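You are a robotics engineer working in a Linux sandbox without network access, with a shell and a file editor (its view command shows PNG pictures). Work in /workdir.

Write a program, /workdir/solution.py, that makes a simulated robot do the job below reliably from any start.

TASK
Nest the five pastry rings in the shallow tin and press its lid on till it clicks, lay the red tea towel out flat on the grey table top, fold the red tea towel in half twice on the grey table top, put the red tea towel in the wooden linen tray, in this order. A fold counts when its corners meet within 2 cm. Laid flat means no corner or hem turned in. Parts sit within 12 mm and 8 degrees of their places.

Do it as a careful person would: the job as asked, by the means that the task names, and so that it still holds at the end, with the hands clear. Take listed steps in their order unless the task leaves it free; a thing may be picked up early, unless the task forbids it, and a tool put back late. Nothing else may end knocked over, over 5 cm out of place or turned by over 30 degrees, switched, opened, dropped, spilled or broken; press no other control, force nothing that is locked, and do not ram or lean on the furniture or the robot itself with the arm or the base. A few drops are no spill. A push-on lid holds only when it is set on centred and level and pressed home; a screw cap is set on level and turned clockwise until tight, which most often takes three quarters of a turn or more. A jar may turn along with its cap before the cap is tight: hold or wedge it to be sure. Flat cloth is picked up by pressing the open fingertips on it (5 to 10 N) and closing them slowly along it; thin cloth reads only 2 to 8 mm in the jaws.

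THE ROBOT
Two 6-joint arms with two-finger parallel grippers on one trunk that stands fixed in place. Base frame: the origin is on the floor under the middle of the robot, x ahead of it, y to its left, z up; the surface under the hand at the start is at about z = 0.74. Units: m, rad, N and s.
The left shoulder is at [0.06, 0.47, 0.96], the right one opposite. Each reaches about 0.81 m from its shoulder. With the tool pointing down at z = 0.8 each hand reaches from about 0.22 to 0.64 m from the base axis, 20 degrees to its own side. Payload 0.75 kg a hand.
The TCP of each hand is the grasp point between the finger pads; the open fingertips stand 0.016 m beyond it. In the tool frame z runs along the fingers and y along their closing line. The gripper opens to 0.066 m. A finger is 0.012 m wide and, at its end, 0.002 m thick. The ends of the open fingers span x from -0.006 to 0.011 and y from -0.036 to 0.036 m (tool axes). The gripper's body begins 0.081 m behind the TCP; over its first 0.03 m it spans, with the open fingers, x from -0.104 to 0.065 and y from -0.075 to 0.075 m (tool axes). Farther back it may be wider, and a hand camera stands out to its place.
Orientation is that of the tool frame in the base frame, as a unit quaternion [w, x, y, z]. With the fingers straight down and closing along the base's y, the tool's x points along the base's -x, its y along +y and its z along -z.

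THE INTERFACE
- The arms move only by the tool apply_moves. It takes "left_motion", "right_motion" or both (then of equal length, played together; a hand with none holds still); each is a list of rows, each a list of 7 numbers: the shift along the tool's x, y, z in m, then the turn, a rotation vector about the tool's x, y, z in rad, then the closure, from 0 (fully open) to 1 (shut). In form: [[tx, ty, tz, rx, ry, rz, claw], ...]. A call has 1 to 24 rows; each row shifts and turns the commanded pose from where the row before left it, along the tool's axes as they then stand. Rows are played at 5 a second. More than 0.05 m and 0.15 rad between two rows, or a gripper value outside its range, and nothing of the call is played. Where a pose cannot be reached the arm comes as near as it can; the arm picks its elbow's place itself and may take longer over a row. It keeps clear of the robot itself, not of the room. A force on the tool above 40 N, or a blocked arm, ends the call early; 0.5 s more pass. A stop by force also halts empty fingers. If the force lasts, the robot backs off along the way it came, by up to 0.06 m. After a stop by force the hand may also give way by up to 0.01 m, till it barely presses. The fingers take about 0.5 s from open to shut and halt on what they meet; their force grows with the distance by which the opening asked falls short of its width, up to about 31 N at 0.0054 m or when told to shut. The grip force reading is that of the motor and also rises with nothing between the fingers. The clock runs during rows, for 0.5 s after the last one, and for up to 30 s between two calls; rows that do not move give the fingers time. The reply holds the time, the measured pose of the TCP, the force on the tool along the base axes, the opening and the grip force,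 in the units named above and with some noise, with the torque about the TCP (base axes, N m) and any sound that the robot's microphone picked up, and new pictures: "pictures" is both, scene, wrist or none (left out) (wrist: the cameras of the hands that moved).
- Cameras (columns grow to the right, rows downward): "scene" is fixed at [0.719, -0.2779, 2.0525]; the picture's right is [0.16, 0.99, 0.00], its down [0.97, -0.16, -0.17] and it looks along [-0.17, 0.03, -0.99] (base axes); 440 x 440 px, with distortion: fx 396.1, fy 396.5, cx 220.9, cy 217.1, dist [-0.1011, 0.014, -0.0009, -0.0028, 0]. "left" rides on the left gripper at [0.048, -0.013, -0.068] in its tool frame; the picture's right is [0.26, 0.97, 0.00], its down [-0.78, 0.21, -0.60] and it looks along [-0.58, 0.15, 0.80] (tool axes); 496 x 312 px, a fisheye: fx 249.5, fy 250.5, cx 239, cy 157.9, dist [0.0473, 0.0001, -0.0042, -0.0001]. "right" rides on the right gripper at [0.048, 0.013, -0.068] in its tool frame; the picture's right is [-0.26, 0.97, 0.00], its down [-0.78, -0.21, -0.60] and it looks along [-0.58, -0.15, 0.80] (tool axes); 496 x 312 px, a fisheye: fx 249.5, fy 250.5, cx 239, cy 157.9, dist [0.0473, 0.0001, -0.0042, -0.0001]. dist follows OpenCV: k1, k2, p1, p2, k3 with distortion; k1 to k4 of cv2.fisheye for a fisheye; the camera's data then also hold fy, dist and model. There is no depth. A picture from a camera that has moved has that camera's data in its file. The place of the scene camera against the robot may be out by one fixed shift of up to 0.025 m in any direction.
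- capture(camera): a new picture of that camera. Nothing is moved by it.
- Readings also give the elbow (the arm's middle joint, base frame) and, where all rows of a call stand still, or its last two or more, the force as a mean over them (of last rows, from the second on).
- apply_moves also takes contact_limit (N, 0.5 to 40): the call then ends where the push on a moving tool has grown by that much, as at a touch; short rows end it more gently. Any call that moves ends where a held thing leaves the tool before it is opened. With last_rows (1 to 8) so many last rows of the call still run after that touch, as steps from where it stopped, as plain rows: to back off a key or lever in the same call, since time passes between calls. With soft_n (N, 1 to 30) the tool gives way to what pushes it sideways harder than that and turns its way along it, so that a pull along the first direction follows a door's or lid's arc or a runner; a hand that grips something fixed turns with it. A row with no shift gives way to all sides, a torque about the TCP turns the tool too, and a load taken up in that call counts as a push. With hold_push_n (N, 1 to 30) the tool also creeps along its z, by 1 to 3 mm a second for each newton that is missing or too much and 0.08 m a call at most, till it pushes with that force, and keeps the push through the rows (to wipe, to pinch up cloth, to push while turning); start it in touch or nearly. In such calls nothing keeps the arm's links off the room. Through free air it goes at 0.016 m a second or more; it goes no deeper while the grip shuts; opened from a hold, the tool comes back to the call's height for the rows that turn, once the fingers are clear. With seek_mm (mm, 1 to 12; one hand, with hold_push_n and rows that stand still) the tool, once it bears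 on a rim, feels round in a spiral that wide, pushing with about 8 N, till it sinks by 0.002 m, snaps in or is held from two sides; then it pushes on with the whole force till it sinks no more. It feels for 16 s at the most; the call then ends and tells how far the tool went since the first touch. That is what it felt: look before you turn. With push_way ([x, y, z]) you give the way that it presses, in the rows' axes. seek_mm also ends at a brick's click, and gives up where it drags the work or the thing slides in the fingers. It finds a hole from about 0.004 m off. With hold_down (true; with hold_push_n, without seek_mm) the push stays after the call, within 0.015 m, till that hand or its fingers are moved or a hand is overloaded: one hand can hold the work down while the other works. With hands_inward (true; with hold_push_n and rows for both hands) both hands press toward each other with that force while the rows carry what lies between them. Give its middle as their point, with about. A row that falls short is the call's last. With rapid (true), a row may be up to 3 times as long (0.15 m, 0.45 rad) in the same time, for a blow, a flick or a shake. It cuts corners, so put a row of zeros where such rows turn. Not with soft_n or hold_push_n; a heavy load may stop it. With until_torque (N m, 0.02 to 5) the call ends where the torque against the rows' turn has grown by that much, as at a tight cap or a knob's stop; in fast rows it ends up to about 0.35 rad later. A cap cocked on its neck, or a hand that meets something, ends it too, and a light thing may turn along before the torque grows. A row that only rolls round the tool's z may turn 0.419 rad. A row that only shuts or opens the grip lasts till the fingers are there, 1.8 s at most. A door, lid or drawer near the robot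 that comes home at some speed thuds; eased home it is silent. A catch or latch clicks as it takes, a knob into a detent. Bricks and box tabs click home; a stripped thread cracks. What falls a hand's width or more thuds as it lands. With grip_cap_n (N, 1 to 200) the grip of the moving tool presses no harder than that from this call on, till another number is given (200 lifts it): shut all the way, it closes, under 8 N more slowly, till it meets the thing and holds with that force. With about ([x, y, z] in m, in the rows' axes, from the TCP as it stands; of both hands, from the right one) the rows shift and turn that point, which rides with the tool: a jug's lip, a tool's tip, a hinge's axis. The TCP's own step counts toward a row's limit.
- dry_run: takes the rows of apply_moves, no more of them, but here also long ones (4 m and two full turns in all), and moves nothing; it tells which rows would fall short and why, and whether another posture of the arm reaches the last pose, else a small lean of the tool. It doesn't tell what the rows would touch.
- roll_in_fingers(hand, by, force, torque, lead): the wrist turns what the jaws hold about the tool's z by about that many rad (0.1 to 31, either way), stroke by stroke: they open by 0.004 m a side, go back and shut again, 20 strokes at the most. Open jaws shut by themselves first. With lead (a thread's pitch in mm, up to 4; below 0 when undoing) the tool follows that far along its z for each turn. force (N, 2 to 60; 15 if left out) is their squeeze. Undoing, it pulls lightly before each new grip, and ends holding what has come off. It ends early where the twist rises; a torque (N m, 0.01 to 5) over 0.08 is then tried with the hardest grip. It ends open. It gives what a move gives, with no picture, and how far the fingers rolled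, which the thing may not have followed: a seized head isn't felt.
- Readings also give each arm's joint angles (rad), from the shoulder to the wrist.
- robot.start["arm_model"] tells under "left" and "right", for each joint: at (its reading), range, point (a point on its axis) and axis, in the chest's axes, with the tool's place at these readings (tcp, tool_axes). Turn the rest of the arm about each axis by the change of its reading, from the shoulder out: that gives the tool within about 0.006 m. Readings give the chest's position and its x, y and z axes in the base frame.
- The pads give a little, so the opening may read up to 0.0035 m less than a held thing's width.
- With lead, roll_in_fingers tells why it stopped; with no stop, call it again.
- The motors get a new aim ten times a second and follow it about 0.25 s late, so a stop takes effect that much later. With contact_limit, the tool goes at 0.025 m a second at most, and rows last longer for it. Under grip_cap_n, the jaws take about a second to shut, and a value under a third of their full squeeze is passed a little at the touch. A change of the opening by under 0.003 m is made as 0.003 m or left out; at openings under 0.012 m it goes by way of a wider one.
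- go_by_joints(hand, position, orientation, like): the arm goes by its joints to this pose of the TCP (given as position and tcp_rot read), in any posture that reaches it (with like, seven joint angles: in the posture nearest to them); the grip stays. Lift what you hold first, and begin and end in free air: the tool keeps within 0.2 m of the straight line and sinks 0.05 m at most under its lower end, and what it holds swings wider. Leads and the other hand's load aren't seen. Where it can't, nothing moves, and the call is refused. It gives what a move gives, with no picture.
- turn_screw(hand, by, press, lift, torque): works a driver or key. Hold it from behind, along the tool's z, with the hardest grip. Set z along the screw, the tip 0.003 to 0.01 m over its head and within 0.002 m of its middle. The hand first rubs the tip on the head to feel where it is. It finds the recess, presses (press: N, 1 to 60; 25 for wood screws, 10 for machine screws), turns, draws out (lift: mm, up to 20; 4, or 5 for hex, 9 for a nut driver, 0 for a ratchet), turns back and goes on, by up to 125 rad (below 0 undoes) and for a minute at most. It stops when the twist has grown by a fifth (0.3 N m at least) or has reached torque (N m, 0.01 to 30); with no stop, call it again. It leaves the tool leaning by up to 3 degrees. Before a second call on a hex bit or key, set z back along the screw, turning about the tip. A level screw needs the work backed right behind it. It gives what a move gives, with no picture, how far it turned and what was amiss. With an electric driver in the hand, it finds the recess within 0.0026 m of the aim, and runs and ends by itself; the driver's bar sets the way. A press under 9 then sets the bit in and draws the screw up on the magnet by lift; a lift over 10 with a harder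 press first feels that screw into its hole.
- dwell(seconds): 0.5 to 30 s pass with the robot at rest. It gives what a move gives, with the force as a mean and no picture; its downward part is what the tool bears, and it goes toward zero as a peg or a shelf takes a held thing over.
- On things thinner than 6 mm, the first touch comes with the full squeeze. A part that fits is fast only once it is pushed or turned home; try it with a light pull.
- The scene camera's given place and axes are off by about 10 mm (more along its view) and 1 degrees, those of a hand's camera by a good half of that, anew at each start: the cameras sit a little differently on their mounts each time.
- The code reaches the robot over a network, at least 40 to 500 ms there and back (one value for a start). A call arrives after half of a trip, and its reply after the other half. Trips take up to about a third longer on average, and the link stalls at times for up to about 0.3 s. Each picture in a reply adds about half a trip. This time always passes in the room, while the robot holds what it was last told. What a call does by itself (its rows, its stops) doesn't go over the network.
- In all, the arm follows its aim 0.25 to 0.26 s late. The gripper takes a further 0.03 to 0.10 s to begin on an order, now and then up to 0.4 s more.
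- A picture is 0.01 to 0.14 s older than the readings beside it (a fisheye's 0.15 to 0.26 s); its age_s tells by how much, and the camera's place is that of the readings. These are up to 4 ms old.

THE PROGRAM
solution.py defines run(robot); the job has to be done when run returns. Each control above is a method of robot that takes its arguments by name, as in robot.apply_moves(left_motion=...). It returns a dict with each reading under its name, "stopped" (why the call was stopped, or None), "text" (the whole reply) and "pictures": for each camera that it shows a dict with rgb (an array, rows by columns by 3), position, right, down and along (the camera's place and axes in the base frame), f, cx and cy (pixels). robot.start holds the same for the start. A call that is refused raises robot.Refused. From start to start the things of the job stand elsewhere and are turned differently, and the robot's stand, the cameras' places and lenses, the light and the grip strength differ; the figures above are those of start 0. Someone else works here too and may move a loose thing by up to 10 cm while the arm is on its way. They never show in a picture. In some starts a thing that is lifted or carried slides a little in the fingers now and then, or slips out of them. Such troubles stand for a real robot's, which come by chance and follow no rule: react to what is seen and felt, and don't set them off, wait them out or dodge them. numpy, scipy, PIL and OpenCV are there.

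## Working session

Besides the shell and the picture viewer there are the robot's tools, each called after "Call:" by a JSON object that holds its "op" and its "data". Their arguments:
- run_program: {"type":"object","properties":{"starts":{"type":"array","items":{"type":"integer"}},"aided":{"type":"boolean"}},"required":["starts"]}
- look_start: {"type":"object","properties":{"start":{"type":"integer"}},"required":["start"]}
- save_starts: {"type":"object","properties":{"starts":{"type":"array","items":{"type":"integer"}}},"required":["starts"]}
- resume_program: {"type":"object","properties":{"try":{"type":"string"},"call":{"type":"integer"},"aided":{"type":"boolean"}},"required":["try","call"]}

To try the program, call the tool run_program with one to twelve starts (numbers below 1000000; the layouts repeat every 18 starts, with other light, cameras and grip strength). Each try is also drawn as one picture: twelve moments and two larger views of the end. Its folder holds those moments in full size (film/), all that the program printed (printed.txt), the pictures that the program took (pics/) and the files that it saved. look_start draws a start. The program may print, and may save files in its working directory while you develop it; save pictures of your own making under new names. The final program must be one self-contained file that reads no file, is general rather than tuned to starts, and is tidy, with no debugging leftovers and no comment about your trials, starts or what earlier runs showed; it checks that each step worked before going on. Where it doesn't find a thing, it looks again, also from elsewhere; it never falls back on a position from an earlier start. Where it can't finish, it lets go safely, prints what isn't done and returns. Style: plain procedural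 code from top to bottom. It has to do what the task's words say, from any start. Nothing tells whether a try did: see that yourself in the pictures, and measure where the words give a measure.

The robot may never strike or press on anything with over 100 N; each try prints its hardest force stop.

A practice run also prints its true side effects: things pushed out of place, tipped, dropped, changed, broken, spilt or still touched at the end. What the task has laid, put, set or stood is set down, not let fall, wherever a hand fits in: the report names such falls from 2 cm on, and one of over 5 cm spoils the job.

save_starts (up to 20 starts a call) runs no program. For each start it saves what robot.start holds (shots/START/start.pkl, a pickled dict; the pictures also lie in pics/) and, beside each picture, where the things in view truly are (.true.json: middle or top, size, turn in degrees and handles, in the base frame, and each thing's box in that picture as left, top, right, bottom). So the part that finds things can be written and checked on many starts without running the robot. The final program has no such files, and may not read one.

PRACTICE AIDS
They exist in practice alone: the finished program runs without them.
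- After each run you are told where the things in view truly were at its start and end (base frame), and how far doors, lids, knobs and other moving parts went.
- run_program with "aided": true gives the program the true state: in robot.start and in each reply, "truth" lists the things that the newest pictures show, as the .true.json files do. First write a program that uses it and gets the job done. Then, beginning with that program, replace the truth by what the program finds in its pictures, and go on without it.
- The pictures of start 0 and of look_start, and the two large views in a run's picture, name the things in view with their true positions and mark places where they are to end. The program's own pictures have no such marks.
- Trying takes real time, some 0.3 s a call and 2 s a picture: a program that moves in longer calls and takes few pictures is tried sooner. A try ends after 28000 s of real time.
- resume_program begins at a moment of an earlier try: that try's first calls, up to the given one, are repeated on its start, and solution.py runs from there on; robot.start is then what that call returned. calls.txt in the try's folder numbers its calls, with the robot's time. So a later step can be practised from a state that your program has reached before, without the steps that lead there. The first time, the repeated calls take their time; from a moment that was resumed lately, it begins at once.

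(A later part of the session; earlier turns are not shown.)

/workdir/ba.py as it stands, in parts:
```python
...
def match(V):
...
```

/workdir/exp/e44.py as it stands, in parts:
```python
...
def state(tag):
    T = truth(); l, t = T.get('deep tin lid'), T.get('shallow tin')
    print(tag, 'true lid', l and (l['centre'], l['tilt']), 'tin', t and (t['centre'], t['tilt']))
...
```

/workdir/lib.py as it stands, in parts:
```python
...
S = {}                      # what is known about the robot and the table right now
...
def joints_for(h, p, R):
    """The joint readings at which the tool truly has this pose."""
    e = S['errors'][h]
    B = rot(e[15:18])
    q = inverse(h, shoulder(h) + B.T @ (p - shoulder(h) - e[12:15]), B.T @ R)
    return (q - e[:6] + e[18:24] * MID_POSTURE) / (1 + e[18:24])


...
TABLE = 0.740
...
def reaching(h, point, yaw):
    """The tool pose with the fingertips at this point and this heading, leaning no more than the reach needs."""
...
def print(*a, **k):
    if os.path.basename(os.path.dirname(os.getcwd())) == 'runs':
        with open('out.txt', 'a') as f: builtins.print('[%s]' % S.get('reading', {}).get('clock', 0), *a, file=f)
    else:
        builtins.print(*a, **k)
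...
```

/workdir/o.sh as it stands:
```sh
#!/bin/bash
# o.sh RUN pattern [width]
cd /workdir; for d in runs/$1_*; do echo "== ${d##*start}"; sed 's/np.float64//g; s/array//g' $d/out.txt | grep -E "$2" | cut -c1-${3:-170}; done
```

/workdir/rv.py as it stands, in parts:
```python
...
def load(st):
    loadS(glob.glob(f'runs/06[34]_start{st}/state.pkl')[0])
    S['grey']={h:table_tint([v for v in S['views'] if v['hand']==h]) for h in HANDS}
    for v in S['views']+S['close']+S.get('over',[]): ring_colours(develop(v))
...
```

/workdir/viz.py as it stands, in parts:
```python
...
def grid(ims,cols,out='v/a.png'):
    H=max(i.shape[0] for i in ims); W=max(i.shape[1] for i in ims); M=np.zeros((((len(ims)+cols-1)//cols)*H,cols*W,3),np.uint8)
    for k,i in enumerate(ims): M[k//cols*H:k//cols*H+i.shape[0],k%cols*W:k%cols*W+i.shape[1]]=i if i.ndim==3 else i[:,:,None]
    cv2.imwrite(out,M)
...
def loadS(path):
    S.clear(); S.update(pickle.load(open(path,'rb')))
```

View /workdir/v/a.png

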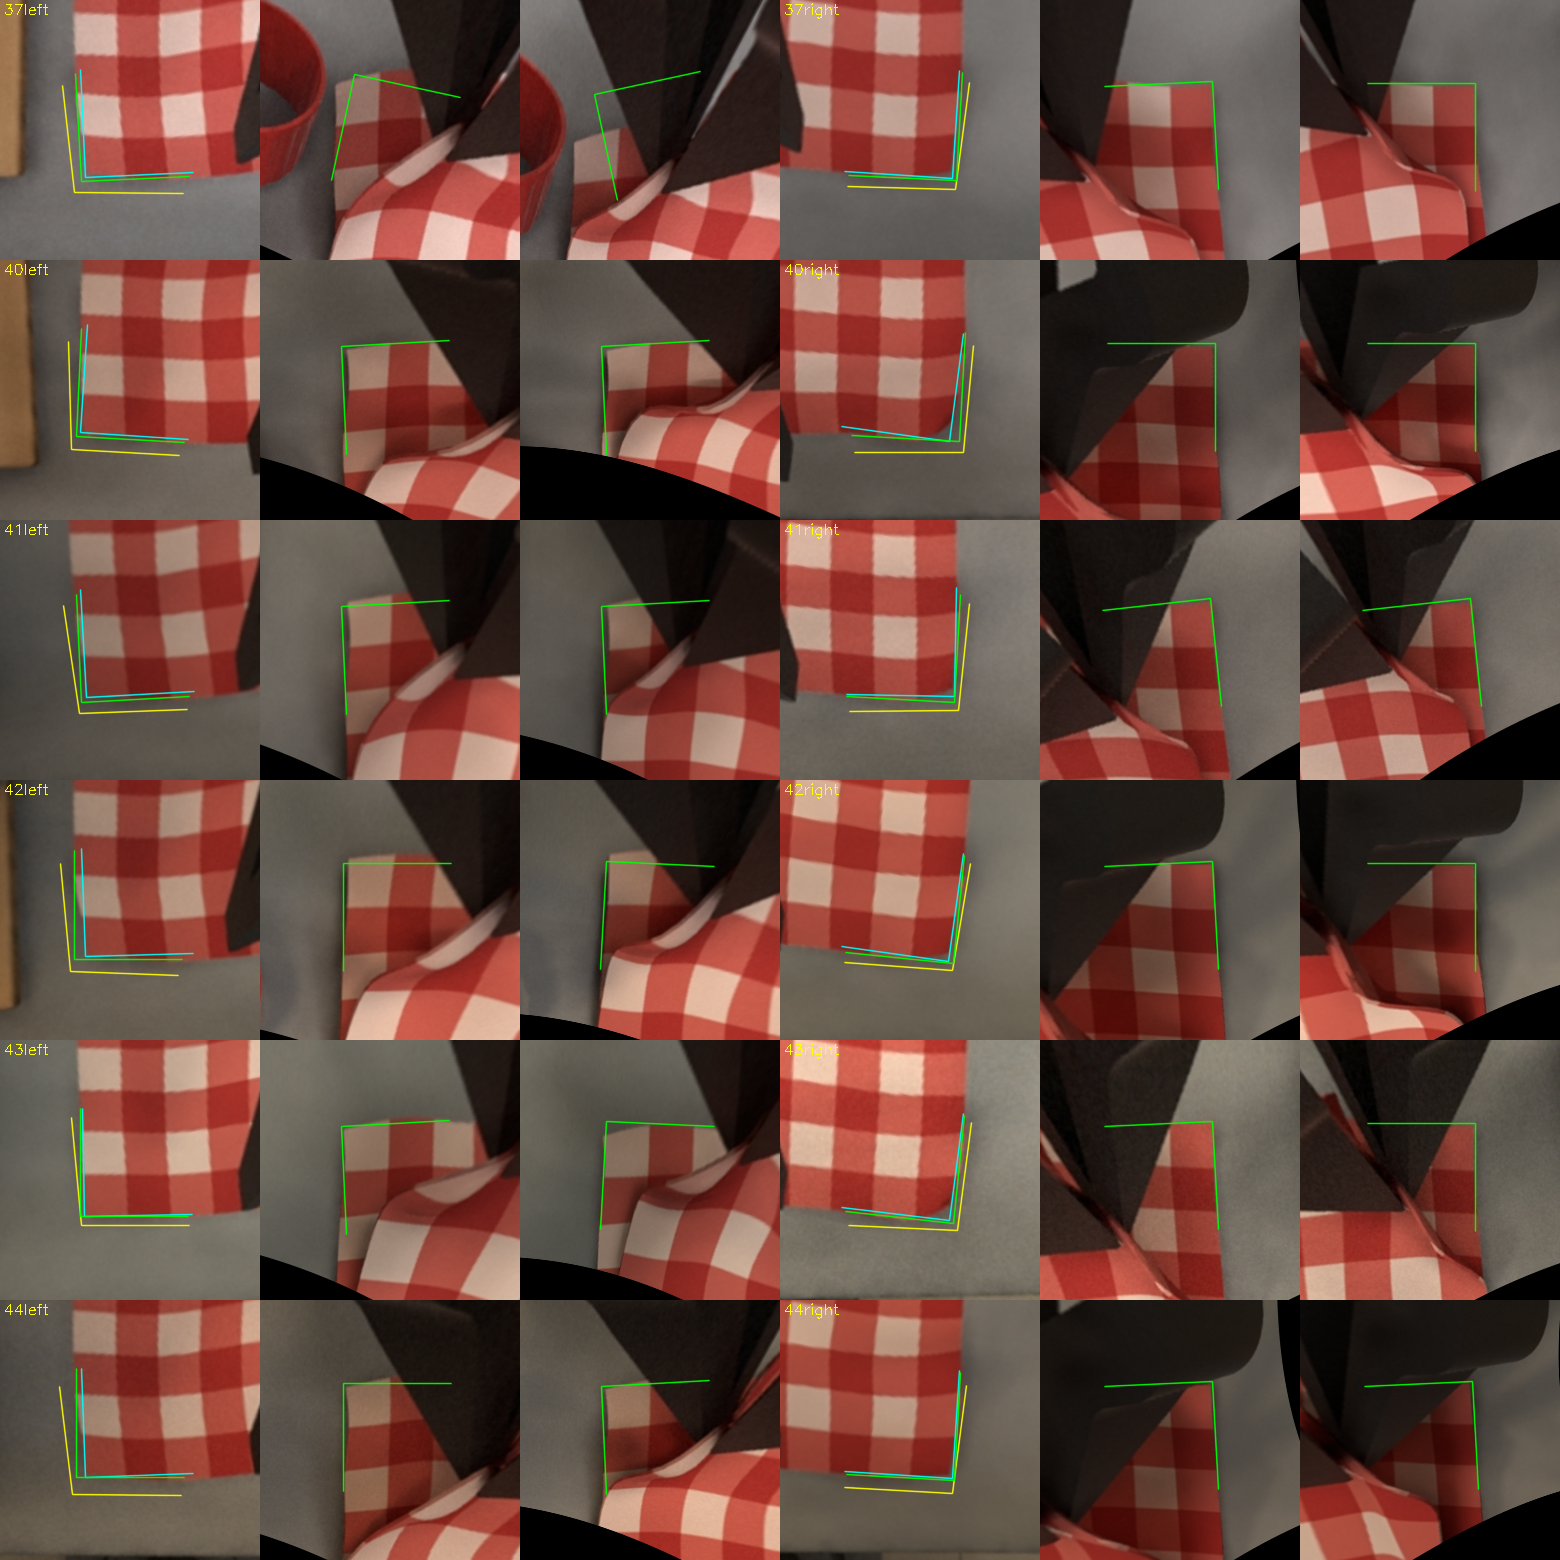

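```bash
cd /workdir; ./o.sh 117 'swung|flat near|flat\?|spare|corners flatten|fell short' 210 | awk '/== (44|46|49|37)/{p=1} /== (40|41|42|43|47|48)/{p=0} p'; cat > t102.py <<'EOF'
import sys,glob,pickle
from viz import *
ims=[]
for r in sys.argv[1:]:
  for d in sorted(glob.glob('runs/%s*'%r)):
    st=pickle.load(open(d+'/state.pkl','rb'))
    big=[c for c in st['charts'] if c.shape[0]>300]
    seen=set()
    for c in big:
        key=c[20:].sum()//200000
        t=tuple(c[:16,:28].ravel()[::7])
        if t in seen: ims[-1]=c; continue
        seen.add(t); ims.append(c)
grid(ims,6)
EOF
python3 t102.py 117_start44 117_start46 117_start49
```

```text
== 37
[73.5] corners flatten {'left': ([0.2437, 0.0363, 0.743], -59, 0.96), 'right': ([0.2603, -0.2743, 0.743], 49, 0.97)}
[104.7] swung far 0.643 towel [[0.515, 0.027, 1.023], [0.53, -0.26, 1.023], [0.784, -0.297, 0.743], [0.784, 0.05, 0.741]] open 0.55 top 1.037
[121.1] spare 0.014 towel [[0.241, 0.049, 0.741], [0.259, -0.286, 0.741], [0.76, -0.288, 0.744], [0.751, 0.065, 0.741]] open 1.0 top 0.753
[144.8] flat near 0.243 towel [[0.245, 0.064, 0.741], [0.248, -0.283, 0.746], [0.758, -0.288, 0.744], [0.751, 0.065, 0.742]] open 1.0 top 0.748
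[144.8] flat? [[0.245, 0.06], [0.246, -0.288], [0.757, -0.293], [0.759, 0.056]] sides [0.349 0.511 0.349 0.514] filled [1. 1. 1. 1.] area 1.03 scores [0.93 0.9  0.94 0.92]
== 44
[80.2] corners flatten {'left': ([0.2437, 0.0539, 0.743], -45, 0.94), 'right': ([0.3028, -0.2241, 0.743], 60, 0.86)}
[117.2] swung far 0.649 towel [[0.518, 0.045, 1.015], [0.524, -0.244, 1.014], [0.768, -0.282, 0.745], [0.78, 0.068, 0.742]] open 0.55 top 1.027
[135.0] spare 0.006 towel [[0.25, 0.073, 0.741], [0.25, -0.268, 0.741], [0.759, -0.27, 0.745], [0.752, 0.082, 0.742]] open 1.0 top 0.754
[151.0] flat near 0.249 towel [[0.25, 0.073, 0.741], [0.25, -0.268, 0.741], [0.759, -0.27, 0.745], [0.752, 0.082, 0.742]] open 1.0 top 0.754
[151.0] flat? [[0.259, 0.083], [0.253, -0.272], [0.765, -0.275], [0.765, 0.078]] sides [0.355 0.512 0.353 0.506] filled [0.19 1.   1.   1.  ] area 1.02 scores [0.84 0.89 0.95 0.93]
[155.7] corners flatten {'left': ([0.2527, 0.0728, 0.743], -43, 0.91), 'right': ([0.253, -0.2707, 0.743], 42, 0.96)}
[188.9] swung far 0.649 towel [[0.52, 0.046, 1.018], [0.527, -0.243, 1.016], [0.767, -0.302, 0.745], [0.781, 0.048, 0.741]] open 0.56 top 1.032
[207.1] spare 0.009 towel [[0.239, 0.07, 0.741], [0.255, -0.264, 0.741], [0.743, -0.288, 0.745], [0.747, 0.063, 0.741]] open 1.0 top 0.76
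[232.8] flat near 0.249 towel [[0.237, 0.077, 0.741], [0.235, -0.269, 0.741], [0.743, -0.288, 0.745], [0.747, 0.063, 0.741]] open 1.0 top 0.753
[232.8] flat? [[0.241, 0.077], [0.239, -0.273], [0.748, -0.291], [0.756, 0.061]] sides [0.35  0.509 0.352 0.516] filled [1. 1. 1. 1.] area 1.02 scores [0.93 0.9  0.93 0.93]
== 46
[75.4] corners flatten {'left': ([0.243, 0.0019, 0.743], -63, 0.97), 'right': ([0.2487, -0.3218, 0.743], 58, 0.96)}
[107.4] swung far 0.637 towel [[0.517, -0.014, 1.02], [0.516, -0.314, 1.012], [0.697, -0.366, 0.745], [0.721, -0.017, 0.744]] open 0.43 top 1.029
[119.4] spare 0.040 towel [[0.241, 0.008, 0.741], [0.258, -0.318, 0.741], [0.697, -0.366, 0.745], [0.721, -0.017, 0.744]] open 0.92 top 0.764
[143.1] flat near 0.247 towel [[0.229, 0.019, 0.741], [0.238, -0.31, 0.741], [0.697, -0.366, 0.745], [0.721, -0.017, 0.744]] open 0.94 top 0.763
[143.1] flat? [[0.229, 0.017], [0.26, -0.339], [0.7, -0.367], [0.728, -0.018]] sides [0.358 0.441 0.35  0.5  ] filled [1. 1. 1. 1.] area 0.95 scores [0.93 0.78 0.94 0.94]
[147.1] corners flatten {'left': ([0.229, 0.0191, 0.743], -41, 0.95), 'right': ([0.2612, -0.3372, 0.743], 65, 0.75)}
[159.8] corners flatten {'left': ([0.2471, 0.0256, 0.743], -46, 0.94), 'right': ([0.2255, -0.3229, 0.743], 47, 0.74)}
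[171.8] corners flatten {'left': ([0.2438, 0.0224, 0.743], -45, 0.94), 'right': ([0.2323, -0.3171, 0.743], 37, 0.78)}
[203.8] swung far 0.637 towel [[0.516, -0.013, 1.022], [0.517, -0.3, 1.015], [0.649, -0.38, 0.749], [0.649, -0.046, 0.741]] open 0.29 top 1.04
[220.2] spare 0.027 towel [[0.249, 0.014, 0.741], [0.249, -0.318, 0.741], [0.65, -0.376, 0.747], [0.638, -0.042, 0.741]] open 0.77 top 0.775
[244.9] flat near 0.247 towel [[0.243, 0.033, 0.741], [0.234, -0.3, 0.741], [0.651, -0.375, 0.746], [0.638, -0.042, 0.741]] open 0.78 top 0.771
[244.9] flat? [[0.241, 0.03], [0.259, -0.33], [0.654, -0.38], [0.641, -0.043]] sides [0.36  0.398 0.337 0.406] filled [1.   0.88 1.   1.  ] area 0.80 scores [0.93 0.69 0.85 0.93]
[248.8] corners flatten {'left': ([0.2433, 0.033, 0.743], -47, 0.96), 'right': ([0.2174, -0.2799, 0.743], 14, 0.79)}
[260.5] corners flatten {'left': ([0.2421, 0.0277, 0.743], -45, 0.96), 'right': ([0.2548, -0.3163, 0.743], 45, 0.85)}
[291.3] a move fell short: ['row 3 (row 3: the arm is stretched; short by 0.006 m and 0.017 rad)']
[291.3] swung far 0.637 towel [[0.625, -0.013, 1.243], [0.634, -0.308, 1.242], [0.747, -0.356, 0.785], [0.745, -0.009, 0.776]] open 0.3 top 1.246
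[312.6] spare 0.017 towel [[0.28, 0.008, 0.741], [0.271, -0.327, 0.748], [0.677, -0.37, 0.741], [0.615, -0.028, 0.741]] open 0.77 top 0.761
[333.6] flat near 0.247 towel [[0.27, 0.01, 0.741], [0.272, -0.33, 0.752], [0.676, -0.37, 0.741], [0.615, -0.028, 0.741]] open 0.78 top 0.762
[333.6] flat? [[0.266, 0.005], [0.262, -0.335], [0.676, -0.37], [0.653, -0.018]] sides [0.34  0.416 0.353 0.388] filled [1.   0.82 1.   1.  ] area 0.78 scores [0.83 0.9  0.94 0.94]
== 49
[75.8] corners flatten {'left': ([0.2459, 0.0363, 0.743], -58, 0.97), 'right': ([0.2452, -0.2774, 0.743], 51, 0.96)}
[108.7] a move fell short: ['row 3 (row 3: the arm is stretched; short by 0.022 m and 0.087 rad)']
[108.7] swung far 0.639 towel [[0.617, 0.033, 1.251], [0.638, -0.263, 1.233], [0.775, -0.265, 0.778], [0.749, 0.08, 0.79]] open 0.31 top 1.257
[129.7] spare 0.016 towel [[0.237, 0.045, 0.741], [0.281, -0.285, 0.749], [0.681, -0.308, 0.743], [0.585, 0.026, 0.741]] open 0.78 top 0.775
[151.1] flat near 0.239 towel [[0.229, 0.056, 0.741], [0.276, -0.285, 0.751], [0.681, -0.308, 0.743], [0.585, 0.026, 0.741]] open 0.79 top 0.775
[151.1] flat? [[0.226, 0.054], [0.267, -0.294], [0.674, -0.318], [0.637, 0.036]] sides [0.35  0.408 0.357 0.411] filled [1.   0.97 1.   1.  ] area 0.80 scores [0.95 0.92 0.9  0.91]
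[155.3] corners flatten {'left': ([0.2265, 0.0543, 0.743], -39, 0.95), 'right': ([0.2673, -0.2935, 0.743], 52, 0.91)}
[165.3] corners flatten {'left': ([0.2487, 0.0575, 0.743], -46, 0.94), 'right': ([0.2618, -0.2907, 0.743], 50, 0.92)}
[196.7] corners flatten {'left': ([0.2407, 0.0624, 0.743], -42, 0.96), 'right': ([0.2583, -0.2794, 0.743], 46, 0.91)}
[228.9] swung far 0.639 towel [[0.519, 0.027, 1.011], [0.529, -0.26, 1.032], [0.786, -0.313, 0.741], [0.788, 0.034, 0.741]] open 0.56 top 1.04
[241.5] spare 0.018 towel [[0.248, 0.051, 0.741], [0.235, -0.278, 0.746], [0.737, -0.314, 0.741], [0.744, 0.038, 0.741]] open 1.0 top 0.756
[265.7] flat near 0.239 towel [[0.231, 0.054, 0.741], [0.232, -0.289, 0.751], [0.736, -0.315, 0.741], [0.744, 0.038, 0.741]] open 1.0 top 0.751
[265.7] flat? [[0.228, 0.052], [0.22, -0.295], [0.73, -0.317], [0.742, 0.032]] sides [0.347 0.511 0.349 0.515] filled [1.   0.97 1.   1.  ] area 1.02 scores [0.93 0.9  0.91 0.94]
[300.3] a move fell short: ["row 1 (row 1: the arm would meet the robot's body; short by 0.001 m and 0.052 rad)"]
```

View /workdir/v/a.png

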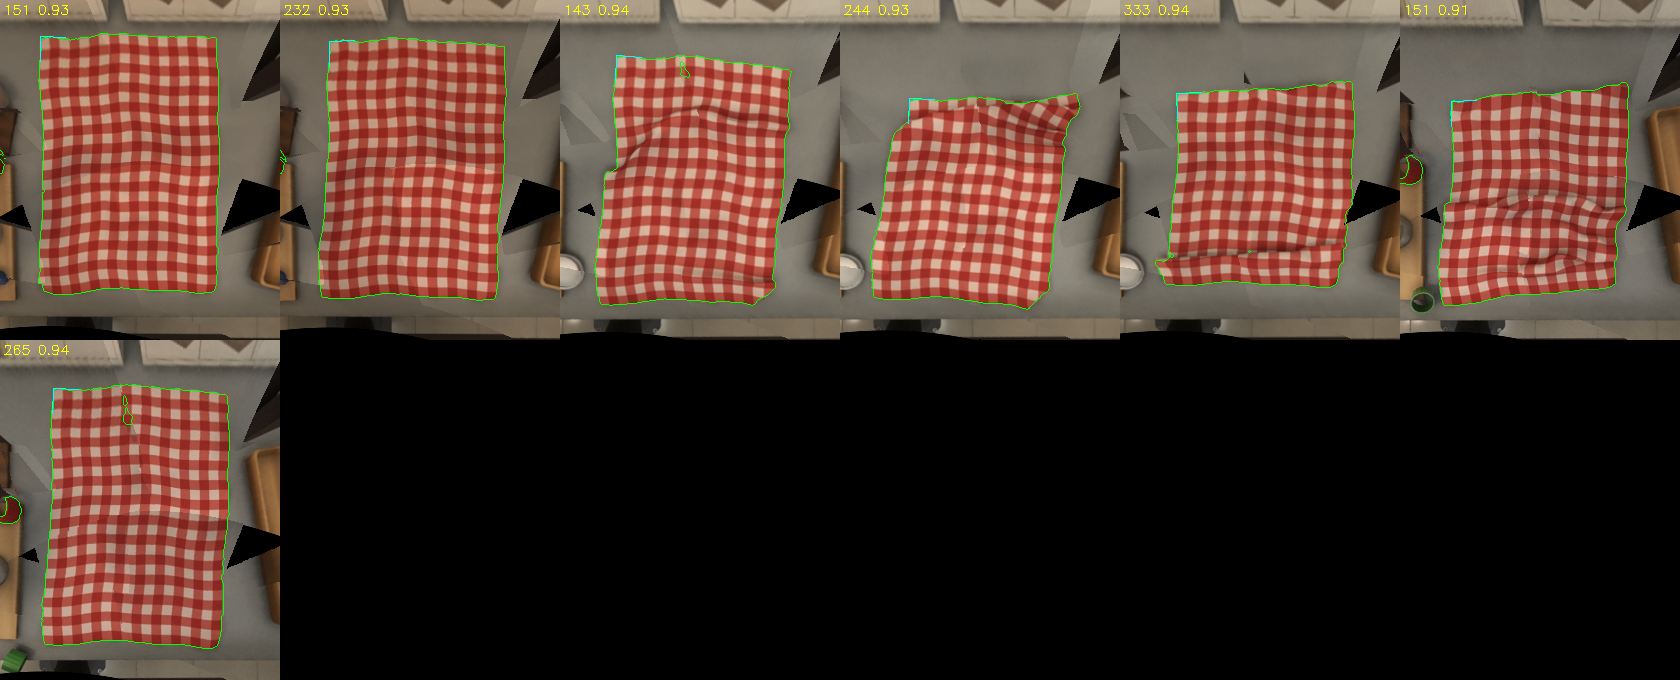

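```bash
cd /workdir; cat > t103.py <<'EOF'
import sys,glob,pickle,re
from viz import *
for d in sorted(glob.glob('runs/117_*')+glob.glob('runs/102_*')):
    loadS(d+'/state.pkl'); L=pickle.load(open(d+'/log.pkl','rb'))
    for line in open(d+'/out.txt'):
        m=re.match(r'\[(.*?)\] swung far (\S+) towel (.*) open',line)
        if not m: continue
        t=float(m.group(1)); M=[l for l in L if l['control']=='apply_moves' and l['r']['clock']<=t+0.01]
        c=np.array(eval(m.group(3))); far=float(m.group(2)); y=S['lane']
        q=[joints_for('left',*reaching('left',np.array([far-b,y+0.146,TABLE+z]),45)) for b,z in ((0.27,0.51),(0.18,0.51),(0.09,0.51),(0,0.51),(0.025,0.41))]
        print(d[5:],'lane %.3f far %.3f dur %.1f'%(y,far,M[-1]['r']['clock']-M[-2]['r']['clock']),'hem',c[2:,0],'step',np.abs(np.diff(q,axis=0)).max(1).round(2),q[3].round(2))
EOF
python3 t103.py
```

```text
102_start36 lane -0.205 far 0.600 dur 2.9 hem [0.699 0.727] step [0.14 0.39 0.48 0.47] [0.76 0.83 0.36 0.04 0.3  1.52]
102_start37 lane -0.123 far 0.643 dur 2.6 hem [0.776 0.762] step [0.22 0.38 0.49 0.37] [ 0.65  0.73  0.43 -0.01  0.52  1.61]
102_start38 lane -0.171 far 0.625 dur 3.1 hem [0.653 0.701] step [0.25 0.37 0.49 0.38] [ 0.74  0.83  0.35 -0.06  0.35  1.54]
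102_start38 lane -0.171 far 0.625 dur 2.8 hem [0.635 0.693] step [0.25 0.37 0.49 0.38] [ 0.74  0.83  0.35 -0.06  0.35  1.54]
102_start38 lane -0.171 far 0.625 dur 3.1 hem [0.615 0.703] step [0.25 0.37 0.49 0.38] [ 0.74  0.83  0.35 -0.06  0.35  1.54]
102_start41 lane -0.100 far 0.647 dur 2.5 hem [0.787 0.773] step [0.21 0.37 0.41 0.41] [0.61 0.71 0.4  0.   0.64 1.54]
102_start42 lane -0.135 far 0.650 dur 2.8 hem [0.775 0.792] step [0.22 0.35 0.51 0.41] [0.64 0.79 0.41 0.03 0.37 1.52]
102_start44 lane -0.100 far 0.649 dur 2.7 hem [0.775 0.787] step [0.2  0.38 0.51 0.38] [0.61 0.69 0.48 0.01 0.55 1.53]
102_start45 lane -0.161 far 0.633 dur 1.8 hem [0.58  0.656] step [0.24 0.36 0.49 0.51] [0.7  0.79 0.4  0.03 0.3  1.55]
102_start45 lane -0.161 far 0.633 dur 2.6 hem [0.767 0.774] step [0.24 0.36 0.49 0.51] [0.7  0.79 0.4  0.03 0.3  1.55]
102_start48 lane -0.139 far 0.639 dur 3.1 hem [0.774 0.776] step [0.23 0.38 0.46 0.34] [0.67 0.77 0.36 0.03 0.44 1.54]
117_start37 lane -0.123 far 0.643 dur 2.4 hem [0.784 0.784] step [0.22 0.38 0.49 0.37] [ 0.65  0.73  0.43 -0.01  0.52  1.61]
117_start40 lane -0.133 far 0.629 dur 2.7 hem [0.741 0.774] step [0.24 0.4  0.4  0.39] [0.67 0.72 0.39 0.03 0.57 1.54]
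117_start41 lane -0.100 far 0.647 dur 2.7 hem [0.762 0.751] step [0.21 0.37 0.41 0.41] [0.61 0.71 0.4  0.   0.64 1.54]
117_start42 lane -0.135 far 0.650 dur 2.4 hem [0.778 0.79 ] step [0.22 0.35 0.51 0.41] [0.64 0.79 0.41 0.03 0.37 1.52]
117_start43 lane -0.152 far 0.645 dur 2.4 hem [0.768 0.788] step [0.23 0.34 0.45 0.36] [ 0.7   0.86  0.31 -0.01  0.3   1.52]
117_start44 lane -0.100 far 0.649 dur 2.9 hem [0.768 0.78 ] step [0.2  0.38 0.51 0.38] [0.61 0.69 0.48 0.01 0.55 1.53]
117_start44 lane -0.100 far 0.649 dur 2.9 hem [0.767 0.781] step [0.2  0.38 0.51 0.38] [0.61 0.69 0.48 0.01 0.55 1.53]
117_start46 lane -0.163 far 0.637 dur 3.0 hem [0.697 0.721] step [0.23 0.35 0.46 0.36] [ 0.71  0.85  0.3  -0.02  0.35  1.55]
117_start46 lane -0.163 far 0.637 dur 3.1 hem [0.649 0.649] step [0.23 0.35 0.46 0.36] [ 0.71  0.85  0.3  -0.02  0.35  1.55]
117_start46 lane -0.163 far 0.637 dur 1.8 hem [0.747 0.745] step [0.23 0.35 0.46 0.36] [ 0.71  0.85  0.3  -0.02  0.35  1.55]
117_start47 lane -0.148 far 0.650 dur 2.6 hem [0.788 0.712] step [0.22 0.34 0.54 0.45] [ 0.68  0.84  0.35 -0.02  0.32  1.57]
117_start48 lane -0.139 far 0.641 dur 2.7 hem [0.764 0.783] step [0.36 0.24 0.56 0.44] [0.67 0.74 0.44 0.04 0.36 1.54]
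117_start49 lane -0.120 far 0.639 dur 1.5 hem [0.775 0.749] step [0.23 0.37 0.4  0.39] [0.64 0.71 0.42 0.01 0.55 1.52]
117_start49 lane -0.120 far 0.639 dur 2.3 hem [0.786 0.788] step [0.23 0.37 0.4  0.39] [0.64 0.71 0.42 0.01 0.55 1.52]
```

```bash
cd /workdir; cat > t103.py <<'EOF'
import sys,glob,pickle,re
from viz import *
for d in sorted(glob.glob('runs/117_*')+glob.glob('runs/102_*')):
    loadS(d+'/state.pkl'); L=pickle.load(open(d+'/log.pkl','rb'))
    for line in open(d+'/out.txt'):
        m=re.match(r'\[(.*?)\] swung far (\S+) towel (.*) open',line)
        if not m: continue
        t=float(m.group(1)); M=[l for l in L if l['control']=='apply_moves' and l['r']['clock']<=t+0.01]
        c=np.array(eval(m.group(3))); far=float(m.group(2)); y=S['lane']
        rows=[l for l in open(d+'/calls.txt')]
        stroke = [(0.27,0.51),(0.18, 0.51), (0.09, 0.51), (0.005, 0.51), (0.0, 0.51), (0.005, 0.48), (0.025, 0.41), (0.065, 0.34), (0.115, 0.28)]
        q=np.array([joints_for('left',*reaching('left',np.array([far-b,y+0.146,TABLE+z]),45)) for b,z in stroke])
        if d[-2:] in('46','37') and d[5:8]=='117':
            print(d,q.round(2)); i=[k for k,l in enumerate(rows) if ' %.1f'%M[-1]['r']['clock'] in l]; print([r[:150] for r in rows[i[0]-2:i[0]+2]] if i else rows[:3])
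            print(M[-2]['r']['left_joint angles'],M[-1]['r']['left_joint angles'])
EOF
python3 t103.py | head -70
```

```text
runs/117_start37 [[ 0.95  0.42  0.42 -0.02  1.6   1.76]
 [ 0.83  0.51  0.37 -0.02  1.38  1.66]
 [ 0.73  0.57  0.45 -0.02  1.01  1.61]
 [ 0.65  0.73  0.4  -0.01  0.58  1.61]
 [ 0.65  0.73  0.43 -0.01  0.52  1.61]
 [ 0.65  0.73  0.43 -0.02  0.66  1.6 ]
 [ 0.67  0.72  0.49 -0.02  0.88  1.58]
 [ 0.7   0.77  0.46 -0.02  1.18  1.58]
 [ 0.76  0.81  0.48 -0.03  1.41  1.61]]
['48 101.0 s apply_moves\n', '49 102.3 s apply_moves\n', '50 104.7 s apply_moves\n', '51 104.7 s capture\n']
[0.949, 0.414, 0.0, 0.419, -0.014, 1.607, 1.756] [0.764, 0.805, 0.0, 0.48, -0.023, 1.412, 1.613]
runs/117_start46 [[ 1.01  0.42  0.48 -0.03  1.4   1.71]
 [ 0.89  0.51  0.46 -0.03  1.16  1.61]
 [ 0.79  0.6   0.47 -0.03  0.81  1.56]
 [ 0.71  0.83  0.32 -0.02  0.39  1.55]
 [ 0.71  0.85  0.3  -0.02  0.35  1.55]
 [ 0.71  0.79  0.43 -0.02  0.43  1.55]
 [ 0.73  0.77  0.48 -0.03  0.71  1.53]
 [ 0.76  0.78  0.49 -0.03  1.    1.54]
 [ 0.82  0.82  0.49 -0.03  1.24  1.58]]
['48 103.1 s apply_moves\n', '49 104.4 s apply_moves\n', '50 107.4 s apply_moves\n', '51 107.5 s capture\n']
[1.007, 0.431, 0.0, 0.469, -0.021, 1.405, 1.71] [0.817, 0.834, 0.0, 0.469, -0.024, 1.257, 1.578]
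runs/117_start46 [[ 1.01  0.42  0.48 -0.03  1.4   1.71]
 [ 0.89  0.51  0.46 -0.03  1.16  1.61]
 [ 0.79  0.6   0.47 -0.03  0.81  1.56]
 [ 0.71  0.83  0.32 -0.02  0.39  1.55]
 [ 0.71  0.85  0.3  -0.02  0.35  1.55]
 [ 0.71  0.79  0.43 -0.02  0.43  1.55]
 [ 0.73  0.77  0.48 -0.03  0.71  1.53]
 [ 0.76  0.78  0.49 -0.03  1.    1.54]
 [ 0.82  0.82  0.49 -0.03  1.24  1.58]]
['103 199.7 s apply_moves\n', '104 200.7 s apply_moves\n', '105 203.8 s apply_moves\n', '106 203.9 s capture\n']
[1.005, 0.422, 0.0, 0.496, -0.017, 1.395, 1.709] [0.82, 0.846, 0.0, 0.452, -0.028, 1.265, 1.583]
runs/117_start46 [[ 1.01  0.42  0.48 -0.03  1.4   1.71]
 [ 0.89  0.51  0.46 -0.03  1.16  1.61]
 [ 0.79  0.6   0.47 -0.03  0.81  1.56]
 [ 0.71  0.83  0.32 -0.02  0.39  1.55]
 [ 0.71  0.85  0.3  -0.02  0.35  1.55]
 [ 0.71  0.79  0.43 -0.02  0.43  1.55]
 [ 0.73  0.77  0.48 -0.03  0.71  1.53]
 [ 0.76  0.78  0.49 -0.03  1.    1.54]
 [ 0.82  0.82  0.49 -0.03  1.24  1.58]]
['151 288.6 s apply_moves\n', '152 289.5 s apply_moves\n', '153 291.3 s apply_moves\n', '154 291.4 s capture\n']
[1.007, 0.431, 0.0, 0.471, -0.016, 1.405, 1.705] [0.712, 0.867, 0.0, 0.239, -0.01, 0.468, 1.548]
```

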